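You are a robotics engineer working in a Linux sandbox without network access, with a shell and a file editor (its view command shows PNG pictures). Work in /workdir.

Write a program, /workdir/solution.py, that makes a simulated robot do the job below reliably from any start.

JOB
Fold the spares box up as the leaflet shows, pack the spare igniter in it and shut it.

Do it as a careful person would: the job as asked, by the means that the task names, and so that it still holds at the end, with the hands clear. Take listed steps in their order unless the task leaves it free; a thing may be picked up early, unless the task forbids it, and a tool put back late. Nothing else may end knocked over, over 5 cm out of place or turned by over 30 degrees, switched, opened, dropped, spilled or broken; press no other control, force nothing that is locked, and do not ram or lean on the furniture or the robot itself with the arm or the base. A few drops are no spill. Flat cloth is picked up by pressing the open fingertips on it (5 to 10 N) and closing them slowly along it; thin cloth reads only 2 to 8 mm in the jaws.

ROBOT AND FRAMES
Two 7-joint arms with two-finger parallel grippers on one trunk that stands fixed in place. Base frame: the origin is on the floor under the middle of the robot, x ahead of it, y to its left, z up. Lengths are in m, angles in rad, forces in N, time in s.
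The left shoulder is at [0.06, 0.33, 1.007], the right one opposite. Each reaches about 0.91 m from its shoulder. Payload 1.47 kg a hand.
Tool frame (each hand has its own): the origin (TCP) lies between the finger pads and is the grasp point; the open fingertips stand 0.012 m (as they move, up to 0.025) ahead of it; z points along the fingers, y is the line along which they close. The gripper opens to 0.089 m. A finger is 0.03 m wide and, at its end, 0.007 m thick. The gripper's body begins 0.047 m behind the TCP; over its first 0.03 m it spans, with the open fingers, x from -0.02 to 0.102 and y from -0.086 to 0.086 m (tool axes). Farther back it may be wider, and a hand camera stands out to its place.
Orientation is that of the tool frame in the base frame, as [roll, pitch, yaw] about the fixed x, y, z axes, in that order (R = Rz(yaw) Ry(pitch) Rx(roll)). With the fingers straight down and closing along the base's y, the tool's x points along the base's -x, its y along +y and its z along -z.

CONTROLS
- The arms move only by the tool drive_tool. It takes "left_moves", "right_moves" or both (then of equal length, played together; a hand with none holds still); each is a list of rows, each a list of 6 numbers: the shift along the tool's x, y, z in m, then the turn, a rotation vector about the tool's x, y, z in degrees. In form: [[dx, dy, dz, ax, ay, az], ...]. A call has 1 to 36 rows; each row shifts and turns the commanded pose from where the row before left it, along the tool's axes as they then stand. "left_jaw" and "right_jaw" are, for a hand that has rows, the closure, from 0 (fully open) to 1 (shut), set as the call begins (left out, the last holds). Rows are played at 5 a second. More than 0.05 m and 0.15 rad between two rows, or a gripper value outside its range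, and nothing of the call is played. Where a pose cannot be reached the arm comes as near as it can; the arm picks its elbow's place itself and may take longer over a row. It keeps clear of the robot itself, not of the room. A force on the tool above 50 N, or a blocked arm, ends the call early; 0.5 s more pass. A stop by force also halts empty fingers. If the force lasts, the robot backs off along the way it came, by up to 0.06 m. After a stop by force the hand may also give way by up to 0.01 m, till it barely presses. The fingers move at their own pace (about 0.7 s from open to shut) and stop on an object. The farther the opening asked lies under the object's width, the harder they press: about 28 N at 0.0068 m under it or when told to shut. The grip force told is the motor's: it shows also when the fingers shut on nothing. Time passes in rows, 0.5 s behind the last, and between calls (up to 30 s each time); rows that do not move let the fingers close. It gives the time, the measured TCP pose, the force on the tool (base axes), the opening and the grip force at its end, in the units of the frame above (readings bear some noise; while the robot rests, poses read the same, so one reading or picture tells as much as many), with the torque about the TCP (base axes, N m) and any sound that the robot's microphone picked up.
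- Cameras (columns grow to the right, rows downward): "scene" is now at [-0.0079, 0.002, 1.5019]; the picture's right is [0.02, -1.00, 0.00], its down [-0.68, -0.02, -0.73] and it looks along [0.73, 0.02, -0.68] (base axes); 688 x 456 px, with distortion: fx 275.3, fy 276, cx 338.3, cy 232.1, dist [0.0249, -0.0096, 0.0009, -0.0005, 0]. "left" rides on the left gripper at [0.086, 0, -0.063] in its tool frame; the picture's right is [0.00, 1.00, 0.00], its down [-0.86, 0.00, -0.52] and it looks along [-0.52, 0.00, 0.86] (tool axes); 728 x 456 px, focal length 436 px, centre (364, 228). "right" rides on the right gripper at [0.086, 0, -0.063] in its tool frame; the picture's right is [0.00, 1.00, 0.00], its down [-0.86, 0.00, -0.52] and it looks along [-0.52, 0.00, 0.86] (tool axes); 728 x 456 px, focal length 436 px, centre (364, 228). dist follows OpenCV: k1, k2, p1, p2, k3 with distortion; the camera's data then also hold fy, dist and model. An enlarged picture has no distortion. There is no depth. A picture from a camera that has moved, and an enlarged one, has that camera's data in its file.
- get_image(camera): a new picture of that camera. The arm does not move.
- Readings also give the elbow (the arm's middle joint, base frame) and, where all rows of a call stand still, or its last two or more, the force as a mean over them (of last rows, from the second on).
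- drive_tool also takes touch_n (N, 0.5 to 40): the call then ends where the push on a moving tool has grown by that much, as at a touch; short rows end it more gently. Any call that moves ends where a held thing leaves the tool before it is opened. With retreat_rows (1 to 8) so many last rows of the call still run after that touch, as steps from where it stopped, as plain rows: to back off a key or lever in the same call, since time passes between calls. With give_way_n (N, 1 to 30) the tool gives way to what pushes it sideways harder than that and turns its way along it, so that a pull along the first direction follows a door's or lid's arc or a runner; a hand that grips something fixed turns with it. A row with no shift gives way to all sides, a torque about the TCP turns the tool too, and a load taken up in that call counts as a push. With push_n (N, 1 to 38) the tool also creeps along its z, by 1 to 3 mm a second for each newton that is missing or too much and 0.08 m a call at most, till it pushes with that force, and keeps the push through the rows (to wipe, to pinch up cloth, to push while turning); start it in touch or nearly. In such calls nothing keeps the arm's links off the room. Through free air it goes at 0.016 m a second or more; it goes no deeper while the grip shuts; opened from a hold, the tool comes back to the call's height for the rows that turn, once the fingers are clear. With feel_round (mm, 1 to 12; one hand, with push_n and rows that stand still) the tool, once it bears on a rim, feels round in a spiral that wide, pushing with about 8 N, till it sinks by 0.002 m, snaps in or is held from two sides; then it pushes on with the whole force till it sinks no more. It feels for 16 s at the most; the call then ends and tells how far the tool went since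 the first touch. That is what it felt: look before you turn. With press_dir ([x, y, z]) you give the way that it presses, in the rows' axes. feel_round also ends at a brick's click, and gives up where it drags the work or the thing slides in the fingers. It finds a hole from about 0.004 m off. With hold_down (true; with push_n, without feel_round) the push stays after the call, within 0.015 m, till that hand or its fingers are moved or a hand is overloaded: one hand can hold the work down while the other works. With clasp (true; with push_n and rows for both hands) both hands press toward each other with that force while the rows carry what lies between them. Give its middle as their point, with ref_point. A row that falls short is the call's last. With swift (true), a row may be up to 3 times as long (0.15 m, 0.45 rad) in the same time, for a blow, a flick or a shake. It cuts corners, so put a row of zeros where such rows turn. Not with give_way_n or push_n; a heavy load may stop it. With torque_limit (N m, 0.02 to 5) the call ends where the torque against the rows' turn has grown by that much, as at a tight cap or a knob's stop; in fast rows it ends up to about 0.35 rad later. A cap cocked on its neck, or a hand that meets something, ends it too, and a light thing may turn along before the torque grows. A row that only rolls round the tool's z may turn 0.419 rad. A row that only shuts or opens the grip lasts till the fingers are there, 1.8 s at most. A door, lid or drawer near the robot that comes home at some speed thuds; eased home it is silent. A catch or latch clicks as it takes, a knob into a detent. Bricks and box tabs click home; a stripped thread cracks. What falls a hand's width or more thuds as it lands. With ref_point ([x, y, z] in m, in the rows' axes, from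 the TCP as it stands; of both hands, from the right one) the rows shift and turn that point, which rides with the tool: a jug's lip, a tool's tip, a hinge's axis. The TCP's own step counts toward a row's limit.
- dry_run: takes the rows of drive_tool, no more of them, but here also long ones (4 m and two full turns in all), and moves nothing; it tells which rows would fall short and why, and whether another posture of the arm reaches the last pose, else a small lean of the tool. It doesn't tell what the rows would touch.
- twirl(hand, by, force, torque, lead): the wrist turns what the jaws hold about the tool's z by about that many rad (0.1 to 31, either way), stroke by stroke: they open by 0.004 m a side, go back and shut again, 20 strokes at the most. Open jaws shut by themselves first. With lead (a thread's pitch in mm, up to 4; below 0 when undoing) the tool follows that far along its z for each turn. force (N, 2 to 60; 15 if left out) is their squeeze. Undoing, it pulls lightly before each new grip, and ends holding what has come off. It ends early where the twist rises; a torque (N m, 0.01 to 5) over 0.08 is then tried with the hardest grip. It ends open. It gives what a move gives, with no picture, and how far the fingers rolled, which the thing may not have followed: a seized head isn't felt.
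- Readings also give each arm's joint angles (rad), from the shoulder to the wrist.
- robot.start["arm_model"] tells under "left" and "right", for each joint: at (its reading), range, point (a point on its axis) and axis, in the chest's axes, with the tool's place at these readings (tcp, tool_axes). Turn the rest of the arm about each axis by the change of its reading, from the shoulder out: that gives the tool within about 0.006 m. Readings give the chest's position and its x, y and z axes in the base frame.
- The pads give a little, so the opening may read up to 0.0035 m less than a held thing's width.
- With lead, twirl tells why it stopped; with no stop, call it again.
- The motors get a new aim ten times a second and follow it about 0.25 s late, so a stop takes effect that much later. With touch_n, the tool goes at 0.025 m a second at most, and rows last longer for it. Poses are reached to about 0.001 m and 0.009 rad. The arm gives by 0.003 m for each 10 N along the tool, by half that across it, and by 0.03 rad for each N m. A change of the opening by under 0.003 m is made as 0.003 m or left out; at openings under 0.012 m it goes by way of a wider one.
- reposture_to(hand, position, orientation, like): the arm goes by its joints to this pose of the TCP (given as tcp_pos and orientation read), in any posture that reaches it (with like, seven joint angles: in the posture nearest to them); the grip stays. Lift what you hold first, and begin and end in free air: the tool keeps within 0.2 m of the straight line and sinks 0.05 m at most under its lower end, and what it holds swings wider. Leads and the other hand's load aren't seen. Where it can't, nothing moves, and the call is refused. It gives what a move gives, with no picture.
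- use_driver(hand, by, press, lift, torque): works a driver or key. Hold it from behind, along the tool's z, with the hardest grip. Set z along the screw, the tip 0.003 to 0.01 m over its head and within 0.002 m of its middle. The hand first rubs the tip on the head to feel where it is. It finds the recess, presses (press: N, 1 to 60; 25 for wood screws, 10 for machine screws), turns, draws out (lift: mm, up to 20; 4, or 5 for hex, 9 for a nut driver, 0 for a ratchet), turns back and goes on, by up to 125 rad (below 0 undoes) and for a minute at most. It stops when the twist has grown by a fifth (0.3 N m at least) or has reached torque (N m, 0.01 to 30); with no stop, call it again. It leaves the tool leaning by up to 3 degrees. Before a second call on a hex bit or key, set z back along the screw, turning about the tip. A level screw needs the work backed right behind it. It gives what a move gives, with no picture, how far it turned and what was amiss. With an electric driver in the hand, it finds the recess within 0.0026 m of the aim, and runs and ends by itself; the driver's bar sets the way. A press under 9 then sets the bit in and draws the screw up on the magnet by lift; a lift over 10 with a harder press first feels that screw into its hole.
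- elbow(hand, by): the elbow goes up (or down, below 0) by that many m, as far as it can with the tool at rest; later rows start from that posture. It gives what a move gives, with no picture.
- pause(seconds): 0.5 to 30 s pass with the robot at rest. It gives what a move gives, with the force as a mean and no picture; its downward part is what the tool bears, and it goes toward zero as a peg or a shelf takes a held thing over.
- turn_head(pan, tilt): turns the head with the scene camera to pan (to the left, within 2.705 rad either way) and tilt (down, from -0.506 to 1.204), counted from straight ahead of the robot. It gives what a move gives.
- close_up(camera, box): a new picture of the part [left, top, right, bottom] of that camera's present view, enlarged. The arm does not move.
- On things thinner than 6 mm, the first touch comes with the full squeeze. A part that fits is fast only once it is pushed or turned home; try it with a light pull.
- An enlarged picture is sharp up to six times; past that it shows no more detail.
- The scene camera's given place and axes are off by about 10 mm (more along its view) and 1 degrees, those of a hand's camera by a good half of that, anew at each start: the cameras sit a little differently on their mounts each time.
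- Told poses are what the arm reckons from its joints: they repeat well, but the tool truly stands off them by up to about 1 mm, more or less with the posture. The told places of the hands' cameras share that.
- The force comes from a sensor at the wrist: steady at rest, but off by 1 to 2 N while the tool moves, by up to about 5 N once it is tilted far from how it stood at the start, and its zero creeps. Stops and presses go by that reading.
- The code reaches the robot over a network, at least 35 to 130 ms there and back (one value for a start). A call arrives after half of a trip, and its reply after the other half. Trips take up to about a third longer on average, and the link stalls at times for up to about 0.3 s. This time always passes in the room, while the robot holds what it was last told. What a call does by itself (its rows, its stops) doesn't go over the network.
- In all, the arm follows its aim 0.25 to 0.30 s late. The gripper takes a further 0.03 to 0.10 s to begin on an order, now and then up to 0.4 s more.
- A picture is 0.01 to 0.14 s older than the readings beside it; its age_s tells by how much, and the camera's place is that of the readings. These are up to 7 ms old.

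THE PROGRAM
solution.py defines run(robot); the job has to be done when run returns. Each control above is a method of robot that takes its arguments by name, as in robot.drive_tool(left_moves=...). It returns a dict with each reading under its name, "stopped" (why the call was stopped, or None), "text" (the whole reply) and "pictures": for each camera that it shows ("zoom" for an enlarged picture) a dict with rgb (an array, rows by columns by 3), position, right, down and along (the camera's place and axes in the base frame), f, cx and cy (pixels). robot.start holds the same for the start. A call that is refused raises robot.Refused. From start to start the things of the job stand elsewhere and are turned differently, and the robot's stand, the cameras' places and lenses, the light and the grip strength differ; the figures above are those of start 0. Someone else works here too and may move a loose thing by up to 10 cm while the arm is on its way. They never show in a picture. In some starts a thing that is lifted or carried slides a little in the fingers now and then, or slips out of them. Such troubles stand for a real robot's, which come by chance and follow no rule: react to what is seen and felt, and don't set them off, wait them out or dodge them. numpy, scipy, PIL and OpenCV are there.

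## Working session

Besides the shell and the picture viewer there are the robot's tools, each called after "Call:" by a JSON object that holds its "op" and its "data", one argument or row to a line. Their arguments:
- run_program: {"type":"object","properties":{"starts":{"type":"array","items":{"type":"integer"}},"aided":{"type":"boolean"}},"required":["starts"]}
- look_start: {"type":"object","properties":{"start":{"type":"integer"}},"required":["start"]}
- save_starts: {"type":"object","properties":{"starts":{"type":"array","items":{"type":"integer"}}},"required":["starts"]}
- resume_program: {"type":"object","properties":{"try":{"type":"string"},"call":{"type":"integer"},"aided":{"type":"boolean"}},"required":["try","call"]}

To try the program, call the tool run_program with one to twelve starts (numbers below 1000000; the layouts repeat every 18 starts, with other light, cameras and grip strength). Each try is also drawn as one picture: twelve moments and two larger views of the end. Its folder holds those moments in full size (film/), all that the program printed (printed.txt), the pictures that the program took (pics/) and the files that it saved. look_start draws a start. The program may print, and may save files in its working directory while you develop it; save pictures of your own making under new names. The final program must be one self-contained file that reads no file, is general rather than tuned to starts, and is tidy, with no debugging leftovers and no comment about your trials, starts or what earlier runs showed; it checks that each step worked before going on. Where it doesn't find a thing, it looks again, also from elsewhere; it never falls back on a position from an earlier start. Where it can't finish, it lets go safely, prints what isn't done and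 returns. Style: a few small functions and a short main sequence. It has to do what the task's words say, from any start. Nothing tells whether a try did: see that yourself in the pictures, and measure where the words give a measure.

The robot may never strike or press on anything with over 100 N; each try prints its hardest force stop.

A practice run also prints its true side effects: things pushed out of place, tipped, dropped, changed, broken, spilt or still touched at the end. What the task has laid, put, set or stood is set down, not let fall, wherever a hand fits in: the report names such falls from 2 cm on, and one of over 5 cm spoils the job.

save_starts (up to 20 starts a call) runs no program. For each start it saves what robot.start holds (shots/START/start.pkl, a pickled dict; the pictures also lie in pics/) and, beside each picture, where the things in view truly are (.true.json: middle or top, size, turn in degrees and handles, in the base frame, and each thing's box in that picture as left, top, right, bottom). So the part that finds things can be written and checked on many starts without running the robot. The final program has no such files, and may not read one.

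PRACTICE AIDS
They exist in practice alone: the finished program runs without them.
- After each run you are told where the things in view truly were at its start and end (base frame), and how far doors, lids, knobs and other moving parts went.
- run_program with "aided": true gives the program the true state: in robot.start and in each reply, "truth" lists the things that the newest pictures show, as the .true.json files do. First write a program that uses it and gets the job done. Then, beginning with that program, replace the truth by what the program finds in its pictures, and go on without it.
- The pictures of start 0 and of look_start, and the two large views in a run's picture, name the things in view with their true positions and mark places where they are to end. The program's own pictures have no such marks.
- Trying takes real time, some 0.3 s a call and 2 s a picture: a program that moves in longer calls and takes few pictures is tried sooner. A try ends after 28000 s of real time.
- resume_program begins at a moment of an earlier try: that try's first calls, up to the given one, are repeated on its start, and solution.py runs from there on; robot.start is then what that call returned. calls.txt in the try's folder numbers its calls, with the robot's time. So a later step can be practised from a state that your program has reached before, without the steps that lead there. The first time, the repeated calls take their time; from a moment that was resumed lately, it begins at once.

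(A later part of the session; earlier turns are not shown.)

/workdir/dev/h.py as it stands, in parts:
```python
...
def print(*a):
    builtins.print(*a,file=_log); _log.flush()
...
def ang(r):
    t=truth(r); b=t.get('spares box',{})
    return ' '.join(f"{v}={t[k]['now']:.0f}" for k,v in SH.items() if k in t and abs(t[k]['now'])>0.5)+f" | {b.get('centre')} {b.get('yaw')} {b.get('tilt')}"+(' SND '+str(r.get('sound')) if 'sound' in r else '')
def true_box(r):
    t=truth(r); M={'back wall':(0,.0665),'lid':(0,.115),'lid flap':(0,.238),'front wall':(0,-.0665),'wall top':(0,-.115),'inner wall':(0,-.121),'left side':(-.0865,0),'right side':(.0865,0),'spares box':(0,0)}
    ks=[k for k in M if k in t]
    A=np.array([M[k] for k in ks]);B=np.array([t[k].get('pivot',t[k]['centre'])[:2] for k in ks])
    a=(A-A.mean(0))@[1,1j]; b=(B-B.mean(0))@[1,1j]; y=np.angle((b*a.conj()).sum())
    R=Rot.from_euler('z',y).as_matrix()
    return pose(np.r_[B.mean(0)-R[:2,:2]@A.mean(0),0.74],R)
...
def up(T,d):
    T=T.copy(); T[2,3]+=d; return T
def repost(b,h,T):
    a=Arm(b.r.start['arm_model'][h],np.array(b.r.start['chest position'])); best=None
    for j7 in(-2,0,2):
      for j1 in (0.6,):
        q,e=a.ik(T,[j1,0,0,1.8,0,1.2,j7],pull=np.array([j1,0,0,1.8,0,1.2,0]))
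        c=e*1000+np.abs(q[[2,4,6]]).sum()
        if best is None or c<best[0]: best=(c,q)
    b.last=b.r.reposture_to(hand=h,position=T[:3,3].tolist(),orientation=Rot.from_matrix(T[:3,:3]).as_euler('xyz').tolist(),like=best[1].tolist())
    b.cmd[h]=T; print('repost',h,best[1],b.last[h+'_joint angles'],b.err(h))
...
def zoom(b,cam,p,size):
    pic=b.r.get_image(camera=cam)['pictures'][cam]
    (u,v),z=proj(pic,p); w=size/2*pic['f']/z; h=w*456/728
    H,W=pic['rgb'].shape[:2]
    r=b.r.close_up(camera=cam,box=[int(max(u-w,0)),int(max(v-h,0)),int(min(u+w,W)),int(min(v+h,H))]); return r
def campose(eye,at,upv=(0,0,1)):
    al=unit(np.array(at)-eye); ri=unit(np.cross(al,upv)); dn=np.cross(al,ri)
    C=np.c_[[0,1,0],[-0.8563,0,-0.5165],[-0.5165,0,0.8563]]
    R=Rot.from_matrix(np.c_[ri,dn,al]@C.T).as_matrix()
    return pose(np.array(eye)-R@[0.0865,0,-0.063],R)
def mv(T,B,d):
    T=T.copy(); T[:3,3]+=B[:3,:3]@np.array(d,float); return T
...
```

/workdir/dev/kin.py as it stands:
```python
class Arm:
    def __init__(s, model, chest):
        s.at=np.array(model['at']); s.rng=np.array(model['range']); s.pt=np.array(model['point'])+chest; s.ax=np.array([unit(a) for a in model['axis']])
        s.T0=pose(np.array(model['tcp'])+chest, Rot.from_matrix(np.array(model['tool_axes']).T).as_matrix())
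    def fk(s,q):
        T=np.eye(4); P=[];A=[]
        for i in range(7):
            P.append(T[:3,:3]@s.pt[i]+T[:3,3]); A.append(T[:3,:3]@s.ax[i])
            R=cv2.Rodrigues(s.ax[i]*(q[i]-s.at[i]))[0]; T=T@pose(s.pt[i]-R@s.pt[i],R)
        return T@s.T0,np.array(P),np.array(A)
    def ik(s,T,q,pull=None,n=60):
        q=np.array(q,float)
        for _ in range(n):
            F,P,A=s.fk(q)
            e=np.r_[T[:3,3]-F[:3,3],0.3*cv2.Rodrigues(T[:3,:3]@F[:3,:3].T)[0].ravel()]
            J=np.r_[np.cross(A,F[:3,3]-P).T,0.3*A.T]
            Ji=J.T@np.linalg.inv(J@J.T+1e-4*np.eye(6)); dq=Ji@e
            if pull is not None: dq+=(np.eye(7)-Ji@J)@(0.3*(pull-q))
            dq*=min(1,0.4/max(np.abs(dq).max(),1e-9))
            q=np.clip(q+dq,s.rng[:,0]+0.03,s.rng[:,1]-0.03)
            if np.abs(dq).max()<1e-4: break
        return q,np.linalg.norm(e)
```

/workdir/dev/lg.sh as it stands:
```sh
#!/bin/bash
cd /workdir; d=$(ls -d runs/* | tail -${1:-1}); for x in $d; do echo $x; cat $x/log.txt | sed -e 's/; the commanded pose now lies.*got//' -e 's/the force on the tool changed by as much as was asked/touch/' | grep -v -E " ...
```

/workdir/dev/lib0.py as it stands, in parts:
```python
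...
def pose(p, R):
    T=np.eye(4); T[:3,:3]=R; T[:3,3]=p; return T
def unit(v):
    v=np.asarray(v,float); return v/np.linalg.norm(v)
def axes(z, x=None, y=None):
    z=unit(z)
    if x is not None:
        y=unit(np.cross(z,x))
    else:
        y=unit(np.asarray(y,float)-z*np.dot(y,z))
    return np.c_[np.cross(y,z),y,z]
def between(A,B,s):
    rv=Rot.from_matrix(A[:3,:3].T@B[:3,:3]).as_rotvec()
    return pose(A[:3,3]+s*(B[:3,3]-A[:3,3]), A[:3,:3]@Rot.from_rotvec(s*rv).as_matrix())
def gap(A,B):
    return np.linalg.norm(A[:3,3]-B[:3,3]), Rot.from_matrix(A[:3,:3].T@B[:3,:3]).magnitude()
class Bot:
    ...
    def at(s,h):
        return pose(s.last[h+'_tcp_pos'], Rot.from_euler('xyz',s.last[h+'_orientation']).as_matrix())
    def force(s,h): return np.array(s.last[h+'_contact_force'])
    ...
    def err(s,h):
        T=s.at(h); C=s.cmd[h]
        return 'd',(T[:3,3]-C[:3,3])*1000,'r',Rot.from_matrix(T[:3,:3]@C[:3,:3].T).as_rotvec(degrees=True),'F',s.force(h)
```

View /workdir/pics/t.png

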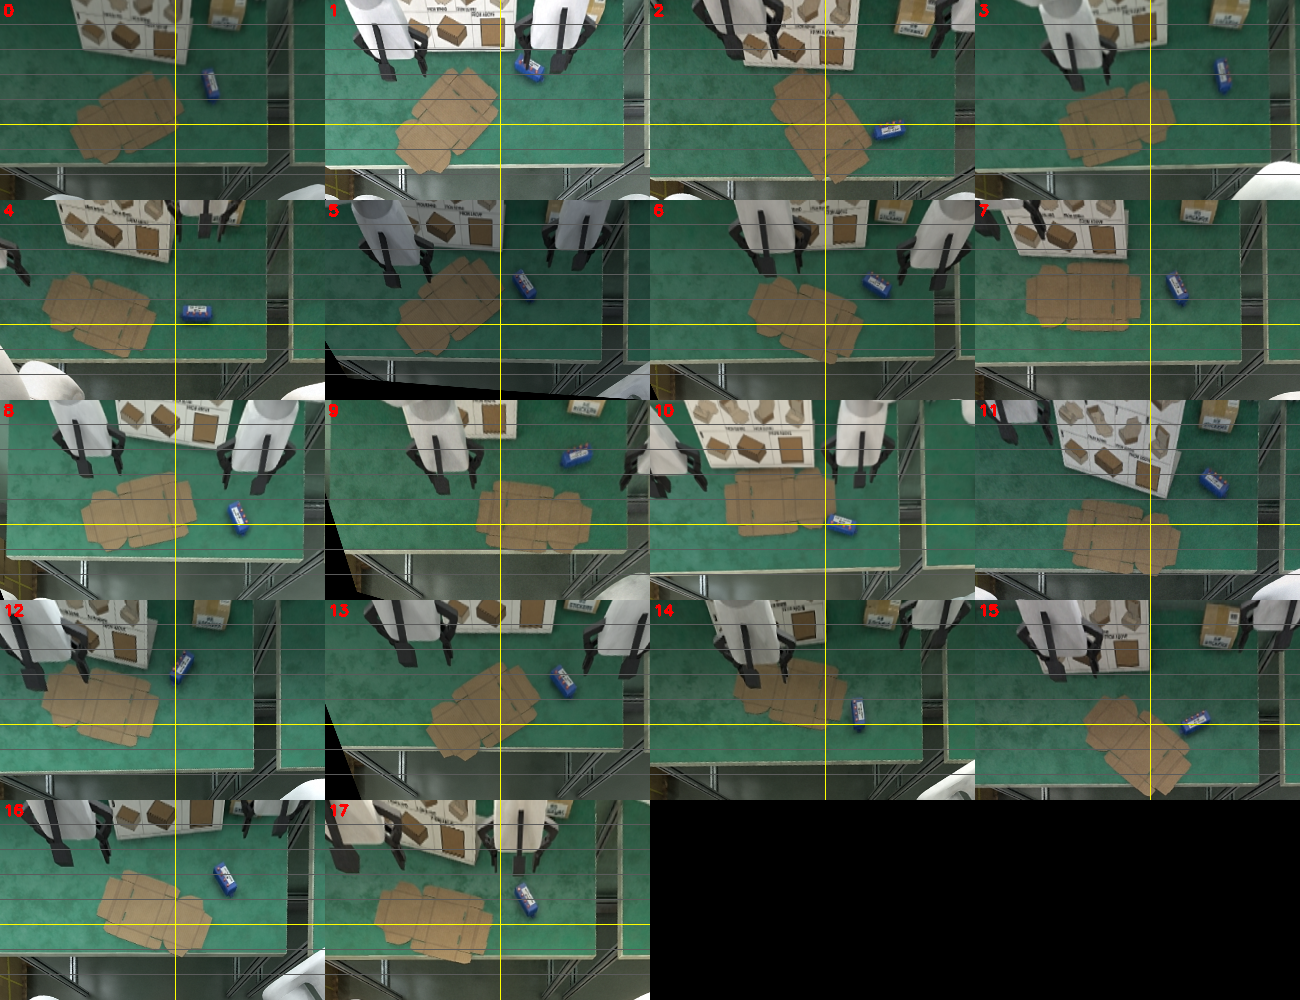

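```bash
cd /workdir && cat > dev/m0.py <<'EOF'
# ---- motion helpers (dev)
from numpy import tan
HALF=0.0444; OPEN_TIP=0.012; SHUT_TIP=0.025
MODEL=None
class Job:
    def __init__(s,robot):
        s.b=Bot(robot); s.r=robot; s.locate(robot.start)
    def locate(s,r=None):
        if r is None: r=s.b.last
        B=true_box(r)
        if B[0,0]<0: B[:3,0]*=-1
        s.B=B; s.F,s.L=('right','left') if B[1,1]>0 else ('left','right')
        return B
    def P(s,tip,lean=(0,0),cam=(0,1),ahead=SHUT_TIP,pad=None,half=HALF):
        R3=s.B[:3,:3]
        R=axes(R3@[-tan(rad(lean[0])),-tan(rad(lean[1])),-1],x=R3@[cam[0],cam[1],0])
        p=(s.B@np.r_[tip,1])[:3]-ahead*R[:,2]
        if pad is not None: p=p-half*R[:,1]*np.sign(R[:,1]@R3@[pad[0],pad[1],0])
        return pose(p,R)
    def tip(s,h,ahead=SHUT_TIP,pad=None,half=HALF):
        T=s.b.at(h); p=T[:3,3]+ahead*T[:3,2]
        if pad is not None: p=p+half*T[:3,1]*np.sign(T[:3,1]@s.B[:3,:3]@[pad[0],pad[1],0])
        return (np.linalg.inv(s.B)@np.r_[p,1])[:3]
    def f(s,h): return s.B[:3,:3].T@s.b.force(h)
    def go(s,F=None,L=None,jF=None,jL=None,**kw):
        w={s.F:F,s.L:L}; jaw={h:j for h,j in((s.F,jF),(s.L,jL)) if j is not None}
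        for h in jaw:
            if w[h] is None: w[h]=s.b.cmd[h]
        r=s.b.go(left=w['left'],right=w['right'],jaw=jaw,**kw)
        t=r['text'].split('\n')
        for l in t:
            if any(k in l for k in('short','sound','Sound','click','thud','clear of')): print('   !!',l[:300])
        return r
    def sync(s):
        for h in('left','right'): s.b.cmd[h]=s.b.at(h)
    def st(s,*a): print(*a,'| fF',s.f(s.F),'fL',s.f(s.L),'|',ang(s.b.last))
    def wait(s,t): s.b.last=s.r.pause(seconds=t)
    def mark(s,name):
        s.wait(0.5); print('== MARK',name,'t',s.b.last['t'],ang(s.b.last))
    def turn_to(s,h,T):
        q=np.array(s.b.last[h+'_joint angles']); a=s.arm(h); A=s.b.cmd[h]
        n=int(max(gap(A,T)[0]/0.05,gap(A,T)[1]/0.2))+1; ok=True
        for k in range(1,n+1):
            q,e=a.ik(between(A,T,k/n),q,n=15)
            ok&=e<0.002 and abs(q[6])<2.9
        if ok and max(abs(q[2]),abs(q[4]))<1.4: s.b.go(**{h:T},step=0.045,turn=0.14)
        else: repost(s.b,h,T)
    def arm(s,h): return Arm(MODEL[h],np.array(s.b.last['chest position']))
    def hover(s,F=None,L=None,z=0.16):
        for h,T in((s.F,F),(s.L,L)):
            if T is not None and s.b.cmd[h][2,3]<s.B[2,3]+z-0.005: s.b.go(**{h:up(s.b.cmd[h],s.B[2,3]+z-s.b.cmd[h][2,3])})
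        for h,T in((s.F,F),(s.L,L)):
            if T is not None: s.turn_to(h,up(T,max(0,s.B[2,3]+z-T[2,3])))
        s.sync()
    def touch(s,h,d=0.02,N=2):
        s.b.go(**{h:up(s.b.cmd[h],-d)},touch_n=N,step=0.002); assert s.b.last['stopped']
    def hold(s,h,N=22,bias=(0,0,0)):
        s.touch(h); want=np.array([0,0,N])-s.B[:3,:3]@bias
        for i in range(6):
            d=want-s.b.force(h)
            if np.linalg.norm(d)<0.15*N: break
            s.b.go(**{h:mv(s.b.cmd[h],np.eye(4),-d*[0.0003,0.0003,0.00045]+(i==0)*N*0.00015*s.radial(h))},step=0.003); assert not s.b.last['stopped']
        print('hold',i,s.f(h),s.tip(h)*1000)
    def radial(s,h):
        d=s.b.cmd[h][:3,3]-[0.06,0.33 if h=='left' else -0.33,0]; d[2]=0; return -unit(d)
def repost(b,h,T):
    a=Arm(MODEL[h],np.array(b.last['chest position'])); best=None
    for j7 in(-2,0,2):
        q,e=a.ik(T,[0.6,0,0,1.8,0,1.2,j7],pull=np.array([0.6,0,0,1.8,0,1.2,0]))
        c=e*1000+np.abs(q[[2,4,6]]).sum()
        if best is None or c<best[0]: best=(c,q)
    b.last=b.r.reposture_to(hand=h,position=T[:3,3].tolist(),orientation=Rot.from_matrix(T[:3,:3]).as_euler('xyz').tolist(),like=best[1].tolist())
    b.cmd[h]=T; print('repost',h,np.array(b.last[h+'_joint angles']))
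def drag(j,x,y):
    B0=j.B.copy(); hand=np.linalg.det(B0[:3,:3]); yaw=np.arctan2(B0[1,0],B0[0,0])
    def poses(z): return j.P([0,-0.09,z],(0,-12),(0,-1)),j.P([0,0.18,z],(0,12),(0,1))
    F,L=poses(0.015); j.hover(F,L); j.go(F,L,1,1)
    j.touch(j.F); j.touch(j.L); zs=[j.tip(h)[2] for h in(j.F,j.L)]; print('z',zs)
    def pressed(d): return poses(zs[0]-d)[0],poses(zs[1]-d)[1]
    j.go(*pressed(0.005),step=0.002); j.st('pressed'); way=[]
    for u in np.linspace(0,1,12)[1:]:
        j.B=pose(B0[:3,3]*(1-u)+u*np.array([x,y,B0[2,3]]),Rot.from_euler('z',-yaw*u).as_matrix()@B0[:3,:3]); way.append(pressed(0.005))
    j.go([w[0] for w in way],[w[1] for w in way],step=0.012,turn=0.06); j.st('dragged')
    j.go(*pressed(-0.02),step=0.005); j.locate(); j.sync()
def side(j,s):
    Y=-0.015; n=(s,0)
    def pad(p,ly=0): return j.P(p,(6*s,ly),(0,-1),OPEN_TIP,n)
    H=j.P([-0.015*s,0.025,0.018],(0,14),(0,1)); F=pad([s*0.145,Y,0.012])
    j.hover(F,H); j.go(F,H,0,1)
    j.touch(j.F); z0=j.tip(j.F,OPEN_TIP,n)[2]
    j.hold(j.L,24,(2*s,0,0))
    j.go(pad([s*0.136,Y,z0-0.0005]),step=0.003)
    for i in range(10):
        j.go(mv(j.b.cmd[j.F],j.B,[-s*0.002,0,-0.0001]))
        if s*j.f(j.F)[0]>10: break
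    c=j.tip(j.F,OPEN_TIP,n); h0=j.tip(j.L); j.st('contact',i,c*1000)
    C=j.b.cmd[j.F]; r=0.048; way=[]
    for a in rad(np.arange(5,46,5)):
        way.append(mv(C,j.B,[-s*(r*(1-cos(a))+min(a/rad(15),1)*0.003),0,r*sin(a)+0.002]))
    j.go(way,step=0.002); j.st('45',j.tip(j.F,OPEN_TIP,n)*1000)
    hx=s*c[0]-0.048+s*(j.tip(j.L)-h0)[0]; print('hinge',hx)
    def arc(a):
        r=np.interp(a,[45,90],[0.047,0.039]); e=np.interp(a,[45,70],[0.006,0]); A=rad(a); u=np.interp(a,[60,110],[0,1])
        x=hx+0.0015*sin(A)+(0.048 if a<85 else r)*cos(A)-e
        return pad([s*x,Y-0.015*u,z0+0.0005+r*sin(A)-0.0015*cos(A)],-12*u)
    for grp in([55,65,75],[85,95,105],[115,125,135],[142],[148]):
        j.go([arc(a) for a in grp],step=0.004); j.st(grp[-1])
    for i in range(6):
        if np.linalg.norm(j.f(j.F))>12: break
        j.go(arc(150+2*i)); j.st(150+2*i)
    j.wait(12); j.st('held')
    j.go([arc(a) for a in(135,120,105,90)]+[mv(arc(90),j.B,[s*0.02,0,0.0]),mv(arc(90),j.B,[s*0.02,0,0.03])],step=0.01); j.st('released')
    j.go(L=up(j.b.at(j.L),0.02),step=0.005); j.locate(); j.sync()
EOF
python3 - <<'EOF'
import pickle
s=pickle.load(open('/workdir/shots/8/start.pkl','rb'))
import numpy as np
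m={h:{k:(np.array(v).tolist()) for k,v in s['arm_model'][h].items()} for h in('left','right')}
open('/workdir/dev/model.py','w').write('MODEL='+repr(m)+'\n')
print(m['left'])
s2=pickle.load(open('/workdir/shots/0/start.pkl','rb')); print(s2['chest position'],s['chest position'], s.keys())
EOF
cat > dev/mk.sh <<'EOF'
#!/bin/bash
cd /workdir; cat dev/lib0.py dev/kin.py dev/h.py dev/m0.py dev/model.py "$@" > solution.py; python3 -m py_compile solution.py
EOF
cat > dev/e3.py <<'EOF'
def run(robot):
    j=Job(robot)
    drag(j,0.49,0.04); j.mark('dragged')
    side(j,-1); j.mark('near')
    side(j,1); j.mark('far')
EOF
dev/mk.sh dev/e3.py
```

```text
{'at': [1.83504, -0.57788, -1.3275, 2.05862, -0.58451, 1.29085, -2.40821], 'range': [[-3.05433, 3.05433], [-2.02458, 2.05949], [-3.05433, 3.05433], [-0.05236, 3.15905], [-3.05433, 3.05433], [-1.65806, 3.10669], [-3.05433, 3.05433]], 'point': [[0.06, 0.33, 0.0], [0.06, 0.33, 0.0], [0.1018, 0.4845, 0.2454], [0.1482, 0.461, 0.2523], [0.4347, 0.2605, 0.2198], [0.4347, 0.2605, 0.2198], [0.4912, 0.2096, 0.1228]], 'axis': [[0.0, 0.0, -1.0], [0.9653, -0.2612, 0.0], [-0.1427, -0.5273, -0.8376], [0.4449, 0.7218, -0.5302], [-0.7141, 0.6432, 0.2764], [0.6693, 0.743, 0.0002], [-0.0001, -0.0002, 1.0]], 'slides': [False, False, False, False, False, False, False], 'tcp': [0.4912, 0.2096, -0.027], 'tool_axes': [[-1.0, 0.0, -0.0001], [-0.0001, 1.0, 0.0002], [0.0001, 0.0002, -1.0]]}
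[0.0, 0.0002, 1.007] [-0.0001, 0.0001, 1.0069] dict_keys(['stopped', 'text', 't', 'left_tcp_pos', 'left_orientation', 'left_contact_force', 'left_torque', 'left_opening', 'left_grasp_force', 'left_joint angles', 'left_elbow', 'right_tcp_pos', 'right_orientation', 'right_contact_force', 'right_torque', 'right_opening', 'right_grasp_force', 'right_joint angles', 'right_elbow', 'chest position', 'chest axes', 'head pan, tilt', 'pictures', 'arm_model'])
```

Call:
{"op": "run_program", "data": {
  "starts": [8],
  "aided": true
}}

```text
start 8: the program crashed; ended at 86 s after 45 calls; force stops 2, the hardest at 63 N; side effects: none; picture: runs/018_start8/film.png
truly, at the start (base frame, m): spares box middle [0.561, 0.11, 0.741], turned 14.0 degrees; spare igniter middle [0.523, -0.232, 0.756], turned -156.0 degrees; spares box inside top [0.56, 0.111, 0.743], turned 14.0 degrees; spares box back wall middle [0.539, 0.198, 0.741], turned to -0.0 degrees (shut 90.0, open 0.0); spares box left back ear middle [0.432, 0.171, 0.741], turned to 0.0 degrees (shut 90.0, open 0.0); spares box lid middle [0.519, 0.281, 0.741], turned to -0.0 degrees (shut 90.0, open 0.0); spares box left lid wing middle [0.421, 0.26, 0.741], turned to 0.0 degrees (shut 90.0, open 0.0); spares box left side middle [0.453, 0.083, 0.741], turned to 0.0 degrees (shut 90.0, open 0.0); spares box lid flap middle [0.499, 0.36, 0.741], turned to 0.0 degrees (shut 90.0, open 0.0); spares box right back ear middle [0.646, 0.224, 0.741], turned to 0.0 degrees (shut 90.0, open 0.0); spares box right lid wing middle [0.615, 0.308, 0.741], turned to 0.0 degrees (shut 90.0, open 0.0); spares box right side middle [0.668, 0.136, 0.741], turned to 0.0 degrees (shut 90.0, open 0.0); spares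 box front wall middle [0.582, 0.022, 0.741], turned to -0.0 degrees (shut 90.0, open 0.0); spares box left front ear middle [0.475, -0.006, 0.741], turned to -0.0 degrees (shut 90.0, open 0.0); spares box wall top middle [0.589, -0.005, 0.741], turned to -0.0 degrees (shut 90.0, open 0.0); spares box inner wall middle [0.595, -0.031, 0.741], turned to 0.0 degrees (shut 90.0, open 0.0)
truly, at the end (base frame, m): spares box middle [0.512, 0.053, 0.741], turned 5.0 degrees; spare igniter middle [0.523, -0.232, 0.756], turned -156.0 degrees; spares box inside top [0.512, 0.054, 0.743], turned 5.0 degrees; spares box back wall middle [0.505, 0.143, 0.742], turned to 0.0 degrees (shut 90.0, open 0.0); spares box right back ear middle [0.615, 0.151, 0.742], turned to 0.1 degrees (shut 90.0, open 0.0); spares box right side middle [0.622, 0.061, 0.742], turned to 0.1 degrees (shut 90.0, open 0.0); spares box lid middle [0.498, 0.228, 0.742], turned to -0.0 degrees (shut 90.0, open 0.0); spares box front wall middle [0.519, -0.038, 0.742], turned to 0.0 degrees (shut 90.0, open 0.0); spares box left back ear middle [0.395, 0.134, 0.742], turned to 0.1 degrees (shut 90.0, open 0.0); spares box right lid wing middle [0.597, 0.239, 0.742], turned to 0.1 degrees (shut 90.0, open 0.0); spares box left side middle [0.402, 0.044, 0.742], turned to 0.1 degrees (shut 90.0, open 0.0); spares box wall top middle [0.521, -0.065, 0.742], turned to 0.5 degrees (shut 90.0, open 0.0); spares box right front ear middle [0.629, -0.031, 0.742], turned to 0.1 degrees (shut 90.0, open 0.0); spares box inner wall middle [0.523, -0.092, 0.742], turned to -0.0 degrees (shut 90.0, open 0.0); spares box left lid wing middle [0.398, 0.223, 0.742], turned to 0.2 degrees (shut 90.0, open 0.0); spares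 box left front ear middle [0.409, -0.048, 0.742], turned to 0.1 degrees (shut 90.0, open 0.0)
truly, parts that move: spares box back wall turns from 90 (shut) to 0 (open) degrees: -0 at the start, -0 to 0.1 on the way, 0 at the end; spares box left back ear turns from 90 (shut) to 0 (open) degrees: 0 at the start, 0 to 0.1 on the way, 0.1 at the end; spares box lid turns from 90 (shut) to 0 (open) degrees: -0 at the start, -0.1 to -0 on the way, -0 at the end; spares box left lid wing turns from 90 (shut) to 0 (open) degrees: 0 at the start, 0 to 0.2 on the way, 0.2 at the end; spares box left side turns from 90 (shut) to 0 (open) degrees: 0 at the start, 0 to 0.1 on the way, 0.1 at the end; spares box lid flap turns from 90 (shut) to 0 (open) degrees: 0 at the start, 0 to 0.1 on the way, 0.1 at the end; spares box right back ear turns from 90 (shut) to 0 (open) degrees: 0 at the start, 0 to 0.1 on the way, 0.1 at the end; spares box right lid wing turns from 90 (shut) to 0 (open) degrees: 0 at the start, 0 to 0.1 on the way, 0.1 at the end
Traceback (most recent call last):
  File "solution.py", line 259, in run
    side(j,1); j.mark('far')
    ~~~~^^^^^
  File "solution.py", line 231, in side
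    j.hold(j.L,24,(2*s,0,0))
    ~~~~~~^^^^^^^^^^^^^^^^^^
  File "solution.py", line 198, in hold
    s.touch(h); want=np.array([0,0,N])-s.B[:3,:3]@bias
    ~~~~~~~^^^
  File "solution.py", line 196, in touch
    s.b.go(**{h:up(s.b.cmd[h],-d)},touch_n=N,step=0.002); assert s.b.last['stopped']
                                                                 ~~~~~~~~^^^^^^^^^^^
AssertionError
```

```bash
cd /workdir && dev/lg.sh | cut -c1-200
```

```text
runs/018_start8
repost right [ 0.71  0.57 -0.25  1.49  0.38  1.07  1.66]
repost left [ 0.52  0.02 -0.51  2.25  0.28  0.85  1.64]
STOP stopped in row 7 (right hand): touch
STOP stopped in row 6 (left hand): touch
z [np.float64(0.005464975920586923), np.float64(0.005328607839855226)]
pressed | fF [-2.76 -0.35  7.  ] fL [-3.67  2.24 10.9 ] |  | [0.561, 0.11, 0.741] 14.0 0
dragged | fF [2.6 0.9 5.5] fL [1.2 3.4 9.2] |  | [0.516, 0.053, 0.742] 4.0 0
== MARK dragged t 22.7  | [0.514, 0.052, 0.742] 5.0 0
STOP stopped in row 8 (right hand): touch
STOP stopped in row 8 (left hand): touch
hold 4 [-0.34  0.83 22.8 ] [15.67 24.53  5.29]
contact 0 [-141.67  -14.9     0.33] | fF [-10.17  -1.7    4.4 ] fL [ 0.15  0.59 22.2 ] |  | [0.515, 0.052, 0.741] 5.0 0
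45 [-116.6   -16.     34.96] | fF [-0.1   0.01  0.  ] fL [-0.35  0.63 22.4 ] |  | [0.515, 0.052, 0.741] 5.0 0
hinge 0.09362123204734134
75 | fF [-0.18  0.22  0.  ] fL [-0.53  0.85 22.8 ] |  | [0.515, 0.052, 0.741] 5.0 0
105 | fF [ 0.01  0.1  -0.3 ] fL [-0.55  0.65 22.8 ] |  | [0.515, 0.052, 0.741] 5.0 0
135 | fF [-0.29  0.12 -0.1 ] fL [ 0.04  0.5  22.2 ] |  | [0.515, 0.052, 0.741] 5.0 0
142 | fF [0.31 0.18 0.  ] fL [-0.53  0.94 23.3 ] |  | [0.515, 0.052, 0.741] 5.0 0
148 | fF [-0.01 -0.1  -0.1 ] fL [-0.07  0.41 22.1 ] |  | [0.515, 0.052, 0.741] 5.0 0
150 | fF [-0.19  0.12 -0.2 ] fL [-0.35  0.63 22.8 ] |  | [0.515, 0.052, 0.741] 5.0 0
152 | fF [0.21 0.08 0.  ] fL [-0.25  0.62 22.6 ] |  | [0.515, 0.052, 0.741] 5.0 0
154 | fF [-0.1   0.01  0.1 ] fL [-0.45  0.64 22.8 ] |  | [0.515, 0.052, 0.741] 5.0 0
156 | fF [0.  0.  0.3] fL [-0.45  0.64 22.9 ] |  | [0.515, 0.052, 0.741] 5.0 0
158 | fF [ 0.08 -0.31  0.2 ] fL [-0.45  0.64 22.9 ] |  | [0.515, 0.052, 0.741] 5.0 0
160 | fF [-0.21 -0.08 -0.1 ] fL [-0.65  0.65 22.8 ] |  | [0.515, 0.052, 0.741] 5.0 0
held | fF [-0.11 -0.09  0.2 ] fL [-0.23  0.92 22.7 ] |  | [0.515, 0.052, 0.741] 5.0 0
released | fF [0.12 0.19 0.  ] fL [-0.32  1.03 22.7 ] |  | [0.515, 0.052, 0.741] 5.0 0
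== MARK near t 77.1  | [0.512, 0.053, 0.741] 5.0 0
STOP stopped in row 4 (left hand): the force on the tool passed its limit at 59 N (the readings are from after the stop) (hand on the other arm); the commanded pose is now the measured one
STOP stopped in row 3 (left hand): the force on the tool passed its limit at 63 N (the readings are from after the stop) (hand on the other arm); the commanded pose is now the measured one
STOP stopped in row 2 (right hand): touch (hand on the other arm)
    ~~~~~~^^^^^^^^^^^^^^^^^^
  File "solution.py", line 198, in hold
    s.touch(h); want=np.array([0,0,N])-s.B[:3,:3]@bias
    ~~~~~~~^^^
  File "solution.py", line 196, in touch
    s.b.go(**{h:up(s.b.cmd[h],-d)},touch_n=N,step=0.002); assert s.b.last['stopped']
                                                                 ~~~~~~~~^^^^^^^^^^^
AssertionError
```

```bash
cd /workdir && cat > dev/e4.py <<'EOF'
def run(robot):
    import pickle
    j=Job(robot); b=j.b; out=[]
    j.go(F=up(b.cmd['right'],0.05))
    repost(b,'left',campose(np.array([0.42,0.28,1.12]),[0.42,-0.3,1.12]))
    for x,jaw in(((1,0,0),1),((0,1,0),1),((0,1,0),0),((0,1,0),0.5)):
        T=pose([0.42,-0.25,0.98],axes([0,0,-1],x=x)); j.turn_to('right',T); b.go(right=[T,T,T,T],jaw={'right':jaw})
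        r=robot.get_image(camera='left'); out.append((r['pictures']['left'],b.at('right')))
    pickle.dump(out,open('views.pkl','wb'))
EOF
dev/mk.sh dev/e4.py
cat > dev/t3.py <<'EOF'
import pickle,numpy as np,cv2,glob
views=pickle.load(open(sorted(glob.glob('runs/*'))[-1]+'/views.pkl','rb'))
s=0.0007; ims=[]
for k,(p,T) in enumerate(views):
    A,Z=np.meshgrid(np.arange(-0.12,0.13,s),np.arange(-0.40,0.04,s)); O=np.zeros_like(A)
    P=np.stack([A,O,Z,O+1] if k==0 else [O,A,Z,O+1],-1)@T.T
    d=P[...,:3]-p['position']; w=d@np.array(p['along'])
    u=p['cx']+p['f']*(d@np.array(p['right']))/w; v=p['cy']+p['f']*(d@np.array(p['down']))/w
    im=cv2.remap(p['rgb'],u.astype('f4'),v.astype('f4'),cv2.INTER_CUBIC); im=(255*(im/255)**0.6).astype('u1')
    for x in np.arange(-0.12,0.13,0.02):
        cv2.putText(im,'%d'%round(x*100),(int((x+0.12)/s)-8,12),0,0.35,(255,0,0),1)
        for y in np.arange(-0.4,0.04,0.02): cv2.circle(im,(int(round((x+0.12)/s)),int(round((y+0.4)/s))),1,(255,0,0),-1)
    for y in np.arange(-0.4,0.04,0.02): cv2.putText(im,'%d'%round(y*100),(0,int((y+0.4)/s)),0,0.35,(255,0,0),1)
    ims.append(im)
cv2.imwrite('pics/t.png',np.hstack(ims)[...,::-1])
EOF
```

```text
(no output)
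```

Call:
{"op": "run_program", "data": {
  "starts": [8],
  "aided": true
}}

```text
start 8: the program crashed; ended at 1 s after 2 calls; force stops 0; side effects: none; picture: runs/019_start8/film.png
truly, at the start (base frame, m): spares box middle [0.561, 0.11, 0.741], turned 14.0 degrees; spare igniter middle [0.523, -0.232, 0.756], turned -156.0 degrees; spares box inside top [0.56, 0.111, 0.743], turned 14.0 degrees; spares box back wall middle [0.539, 0.198, 0.741], turned to -0.0 degrees (shut 90.0, open 0.0); spares box left back ear middle [0.432, 0.171, 0.741], turned to 0.0 degrees (shut 90.0, open 0.0); spares box lid middle [0.519, 0.281, 0.741], turned to -0.0 degrees (shut 90.0, open 0.0); spares box left lid wing middle [0.421, 0.26, 0.741], turned to 0.0 degrees (shut 90.0, open 0.0); spares box left side middle [0.453, 0.083, 0.741], turned to 0.0 degrees (shut 90.0, open 0.0); spares box lid flap middle [0.499, 0.36, 0.741], turned to 0.0 degrees (shut 90.0, open 0.0); spares box right back ear middle [0.646, 0.224, 0.741], turned to 0.0 degrees (shut 90.0, open 0.0); spares box right lid wing middle [0.615, 0.308, 0.741], turned to 0.0 degrees (shut 90.0, open 0.0); spares box right side middle [0.668, 0.136, 0.741], turned to 0.0 degrees (shut 90.0, open 0.0); spares box front wall middle [0.582, 0.022, 0.741], turned to -0.0 degrees (shut 90.0, open 0.0); spares box left front ear middle [0.475, -0.006, 0.741], turned to -0.0 degrees (shut 90.0, open 0.0); spares box wall top middle [0.589, -0.005, 0.741], turned to -0.0 degrees (shut 90.0, open 0.0); spares box inner wall middle [0.595, -0.031, 0.741], turned to 0.0 degrees (shut 90.0, open 0.0)
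truly, at the end (base frame, m): spares box middle [0.561, 0.11, 0.741], turned 14.0 degrees; spare igniter middle [0.523, -0.232, 0.756], turned -156.0 degrees; spares box inside top [0.56, 0.111, 0.743], turned 14.0 degrees; spares box back wall middle [0.539, 0.198, 0.741], turned to -0.0 degrees (shut 90.0, open 0.0); spares box left back ear middle [0.432, 0.171, 0.741], turned to 0.0 degrees (shut 90.0, open 0.0); spares box lid middle [0.519, 0.281, 0.741], turned to -0.0 degrees (shut 90.0, open 0.0); spares box left lid wing middle [0.421, 0.26, 0.741], turned to 0.0 degrees (shut 90.0, open 0.0); spares box left side middle [0.453, 0.083, 0.741], turned to 0.0 degrees (shut 90.0, open 0.0); spares box lid flap middle [0.499, 0.36, 0.741], turned to 0.0 degrees (shut 90.0, open 0.0); spares box right back ear middle [0.646, 0.224, 0.741], turned to 0.0 degrees (shut 90.0, open 0.0); spares box right lid wing middle [0.615, 0.308, 0.741], turned to 0.0 degrees (shut 90.0, open 0.0); spares box right side middle [0.668, 0.136, 0.741], turned to 0.0 degrees (shut 90.0, open 0.0); spares box front wall middle [0.582, 0.022, 0.741], turned to -0.0 degrees (shut 90.0, open 0.0); spares box left front ear middle [0.475, -0.006, 0.741], turned to -0.0 degrees (shut 90.0, open 0.0); spares box wall top middle [0.589, -0.005, 0.741], turned to -0.0 degrees (shut 90.0, open 0.0); spares box right front ear middle [0.69, 0.046, 0.741], turned to -0.0 degrees (shut 90.0, open 0.0)
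truly, parts that move: spares box back wall turns from 90 (shut) to 0 (open) degrees: -0 at the start, -0 to -0 on the way, -0 at the end; spares box left back ear turns from 90 (shut) to 0 (open) degrees: 0 at the start, 0 to 0 on the way, 0 at the end; spares box lid turns from 90 (shut) to 0 (open) degrees: -0 at the start, -0 to -0 on the way, -0 at the end; spares box left lid wing turns from 90 (shut) to 0 (open) degrees: 0 at the start, 0 to 0 on the way, 0 at the end; spares box left side turns from 90 (shut) to 0 (open) degrees: 0 at the start, 0 to 0 on the way, 0 at the end; spares box lid flap turns from 90 (shut) to 0 (open) degrees: 0 at the start, 0 to 0 on the way, 0 at the end; spares box right back ear turns from 90 (shut) to 0 (open) degrees: 0 at the start, 0 to 0 on the way, 0 at the end; spares box right lid wing turns from 90 (shut) to 0 (open) degrees: 0 at the start, 0 to 0 on the way, 0 at the end
Traceback (most recent call last):
  File "solution.py", line 259, in run
    repost(b,'left',campose(np.array([0.42,0.28,1.12]),[0.42,-0.3,1.12]))
    ~~~~~~^^^^^^^^^^^^^^^^^^^^^^^^^^^^^^^^^^^^^^^^^^^^^^^^^^^^^^^^^^^^^^^
  File "solution.py", line 212, in repost
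    b.last=b.r.reposture_to(hand=h,position=T[:3,3].tolist(),orientation=Rot.from_matrix(T[:3,:3]).as_euler('xyz').tolist(),like=best[1].tolist())
           ~~~~~~~~~~~~~~~~^^^^^^^^^^^^^^^^^^^^^^^^^^^^^^^^^^^^^^^^^^^^^^^^^^^^^^^^^^^^^^^^^^^^^^^^^^^^^^^^^^^^^^^^^^^^^^^^^^^^^^^^^^^^^^^^^^^^^^^
Refused: it found no way there; nothing moved
```

```bash
cd /workdir && dev/lg.sh | cut -c1-200; python3 dev/t3.py
```

```text
runs/019_start8
    b.last=b.r.reposture_to(hand=h,position=T[:3,3].tolist(),orientation=Rot.from_matrix(T[:3,:3]).as_euler('xyz').tolist(),like=best[1].tolist())
           ~~~~~~~~~~~~~~~~^^^^^^^^^^^^^^^^^^^^^^^^^^^^^^^^^^^^^^^^^^^^^^^^^^^^^^^^^^^^^^^^^^^^^^^^^^^^^^^^^^^^^^^^^^^^^^^^^^^^^^^^^^^^^^^^^^^^^^^
           ~~~~~~~~~~~~^^
Refused: it found no way there; nothing movedTraceback (most recent call last):
  File "/workdir/dev/t3.py", line 2, in <module>
    views=pickle.load(open(sorted(glob.glob('runs/*'))[-1]+'/views.pkl','rb'))
                      ~~~~^^^^^^^^^^^^^^^^^^^^^^^^^^^^^^^^^^^^^^^^^^^^^^^^^^^
FileNotFoundError: [Errno 2] No such file or directory: 'runs/019_start8/views.pkl'
```

View /workdir/pics/t.png

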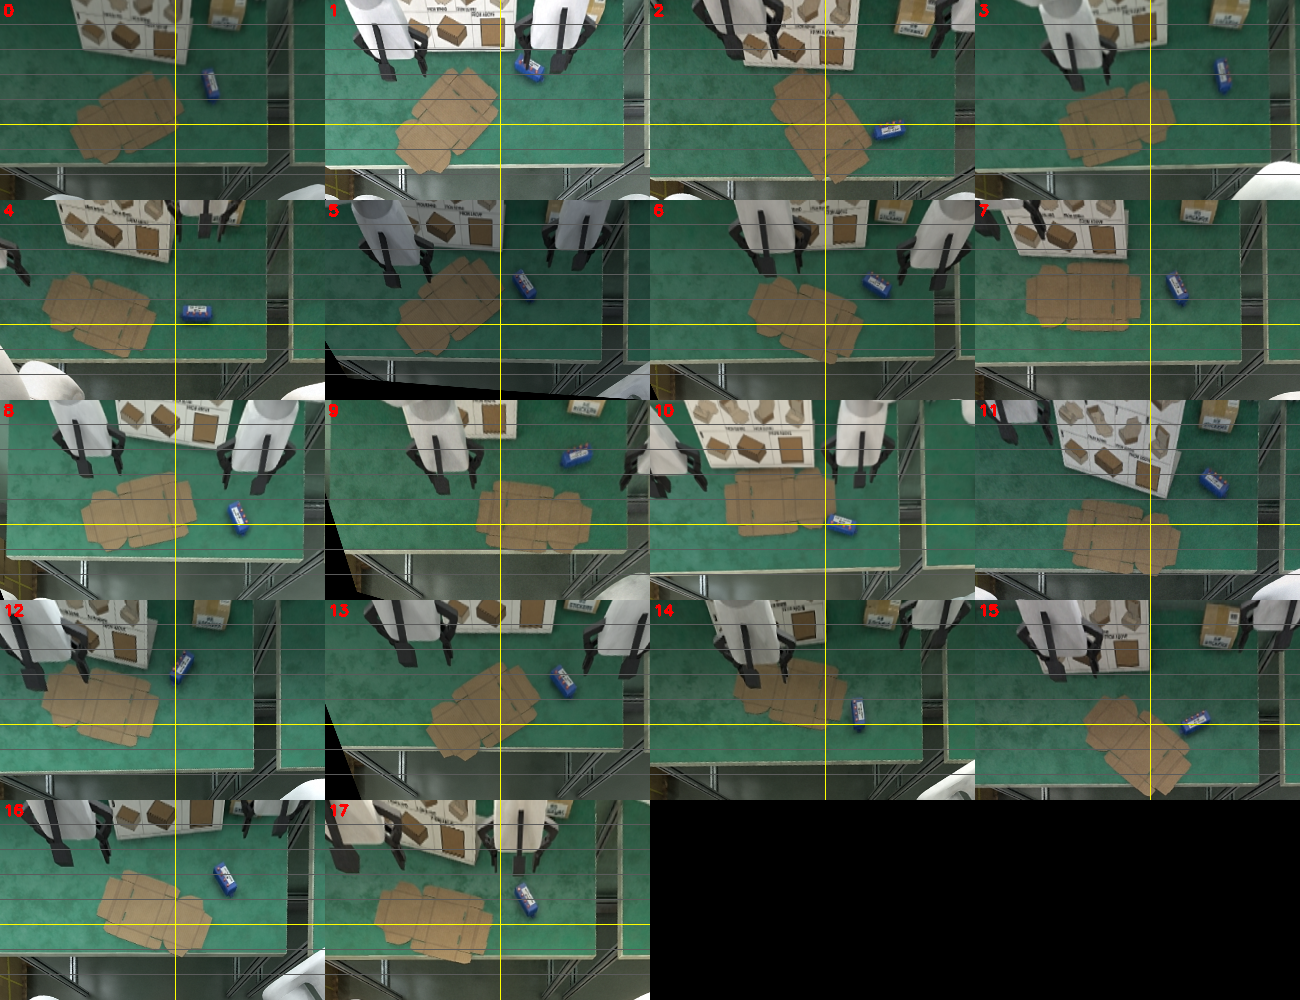

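```bash
cd /workdir && cat > dev/e4.py <<'EOF'
def run(robot):
    import pickle
    j=Job(robot); b=j.b; out=[]
    j.go(L=mv(b.cmd['left'],np.eye(4),[-0.05,0.25,0.05]))
    robot.turn_head(pan=-0.2,tilt=0.75)
    p=np.array([0.45,0.05,1.04]); v=unit([0.46,0,-0.46]); u=unit([1,0,1])
    for x,jaw in((u,1),(-v,1),(-v,0),(-v,0.5)):
        T=pose(p,axes([0,1,0],x=x))
        if not out: b.last=robot.reposture_to(hand='right',position=p.tolist(),orientation=Rot.from_matrix(T[:3,:3]).as_euler('xyz').tolist()); j.sync()
        b.go(right=[T,T,T,T],jaw={'right':jaw}); print(b.err('right'))
        r=zoom(b,'scene',p+[0,-0.17,0],0.6); out.append((r['pictures']['zoom'],b.at('right')))
    pickle.dump(out,open('views.pkl','wb'))
EOF
dev/mk.sh dev/e4.py
```

```text
(no output)
```

Call:
{"op": "run_program", "data": {
  "starts": [8],
  "aided": true
}}

```text
start 8: the program ran to its end; ended at 18 s after 15 calls; force stops 0; side effects: none; picture: runs/020_start8/film.png
truly, at the start (base frame, m): spares box middle [0.561, 0.11, 0.741], turned 14.0 degrees; spare igniter middle [0.523, -0.232, 0.756], turned -156.0 degrees; spares box inside top [0.56, 0.111, 0.743], turned 14.0 degrees; spares box back wall middle [0.539, 0.198, 0.741], turned to -0.0 degrees (shut 90.0, open 0.0); spares box left back ear middle [0.432, 0.171, 0.741], turned to 0.0 degrees (shut 90.0, open 0.0); spares box lid middle [0.519, 0.281, 0.741], turned to -0.0 degrees (shut 90.0, open 0.0); spares box left lid wing middle [0.421, 0.26, 0.741], turned to 0.0 degrees (shut 90.0, open 0.0); spares box left side middle [0.453, 0.083, 0.741], turned to 0.0 degrees (shut 90.0, open 0.0); spares box lid flap middle [0.499, 0.36, 0.741], turned to 0.0 degrees (shut 90.0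, open 0.0); spares box right back ear middle [0.646, 0.224, 0.741], turned to 0.0 degrees (shut 90.0, open 0.0); spares box right lid wing middle [0.615, 0.308, 0.741], turned to 0.0 degrees (shut 90.0, open 0.0); spares box right side middle [0.668, 0.136, 0.741], turned to 0.0 degrees (shut 90.0, open 0.0); spares box front wall middle [0.582, 0.022, 0.741], turned to -0.0 degrees (shut 90.0, open 0.0); spares box left front ear middle [0.475, -0.006, 0.741], turned to -0.0 degrees (shut 90.0, open 0.0); spares box wall top middle [0.589, -0.005, 0.741], turned to -0.0 degrees (shut 90.0, open 0.0); spares box inner wall middle [0.595, -0.031, 0.741], turned to 0.0 degrees (shut 90.0, open 0.0)
truly, at the end (base frame, m): spares box middle [0.561, 0.11, 0.741], turned 14.0 degrees; spare igniter middle [0.523, -0.232, 0.756], turned -156.0 degrees; spares box inside top [0.56, 0.111, 0.743], turned 14.0 degrees; spares box left side middle [0.453, 0.083, 0.741], turned to 0.0 degrees (shut 90.0, open 0.0); spares box left front ear middle [0.475, -0.006, 0.741], turned to -0.0 degrees (shut 90.0, open 0.0); spares box lid flap middle [0.499, 0.36, 0.741], turned to 0.0 degrees (shut 90.0, open 0.0); spares box left back ear middle [0.432, 0.171, 0.741], turned to 0.0 degrees (shut 90.0, open 0.0); spares box front wall middle [0.582, 0.022, 0.741], turned to -0.0 degrees (shut 90.0, open 0.0); spares box wall top middle [0.589, -0.005, 0.741], turned to -0.0 degrees (shut 90.0, open 0.0); spares box inner wall middle [0.595, -0.031, 0.741], turned to 0.0 degrees (shut 90.0, open 0.0); spares box back wall middle [0.539, 0.198, 0.741], turned to -0.0 degrees (shut 90.0, open 0.0); spares box lid middle [0.519, 0.281, 0.741], turned to -0.0 degrees (shut 90.0, open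 0.0); spares box left lid wing middle [0.421, 0.26, 0.741], turned to 0.0 degrees (shut 90.0, open 0.0); spares box right lid wing middle [0.615, 0.308, 0.741], turned to 0.0 degrees (shut 90.0, open 0.0); spares box right side middle [0.668, 0.136, 0.741], turned to 0.0 degrees (shut 90.0, open 0.0); spares box right front ear middle [0.69, 0.046, 0.741], turned to -0.0 degrees (shut 90.0, open 0.0)
truly, parts that move: spares box back wall turns from 90 (shut) to 0 (open) degrees: -0 at the start, -0 to -0 on the way, -0 at the end; spares box left back ear turns from 90 (shut) to 0 (open) degrees: 0 at the start, 0 to 0 on the way, 0 at the end; spares box lid turns from 90 (shut) to 0 (open) degrees: -0 at the start, -0 to -0 on the way, -0 at the end; spares box left lid wing turns from 90 (shut) to 0 (open) degrees: 0 at the start, 0 to 0 on the way, 0 at the end; spares box left side turns from 90 (shut) to 0 (open) degrees: 0 at the start, 0 to 0 on the way, 0 at the end; spares box lid flap turns from 90 (shut) to 0 (open) degrees: 0 at the start, 0 to 0 on the way, 0 at the end; spares box right back ear turns from 90 (shut) to 0 (open) degrees: 0 at the start, 0 to 0 on the way, 0 at the end; spares box right lid wing turns from 90 (shut) to 0 (open) degrees: 0 at the start, 0 to 0 on the way, 0 at the end
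```

```bash
cd /workdir && dev/lg.sh | cut -c1-200; rm pics/t.png; python3 dev/t3.py
```

```text
runs/020_start8
('d', array([-0.4, -0.6,  0.1]), 'r', array([-0.01,  0.02,  0.22]), 'F', array([-2.1, -1.9, -0.1]))
('d', array([-0.1, -0.3, -0.2]), 'r', array([-0.13,  0.09,  0.15]), 'F', array([-1.9, -1.5,  0.3]))
('d', array([ 0. , -0.3, -0.2]), 'r', array([-0.13,  0.09,  0.15]), 'F', array([-1.9, -1.4,  0.4]))
('d', array([ 0. , -0.3, -0.2]), 'r', array([-0.13,  0.09,  0.15]), 'F', array([-1.9, -1.4,  0.5]))
```

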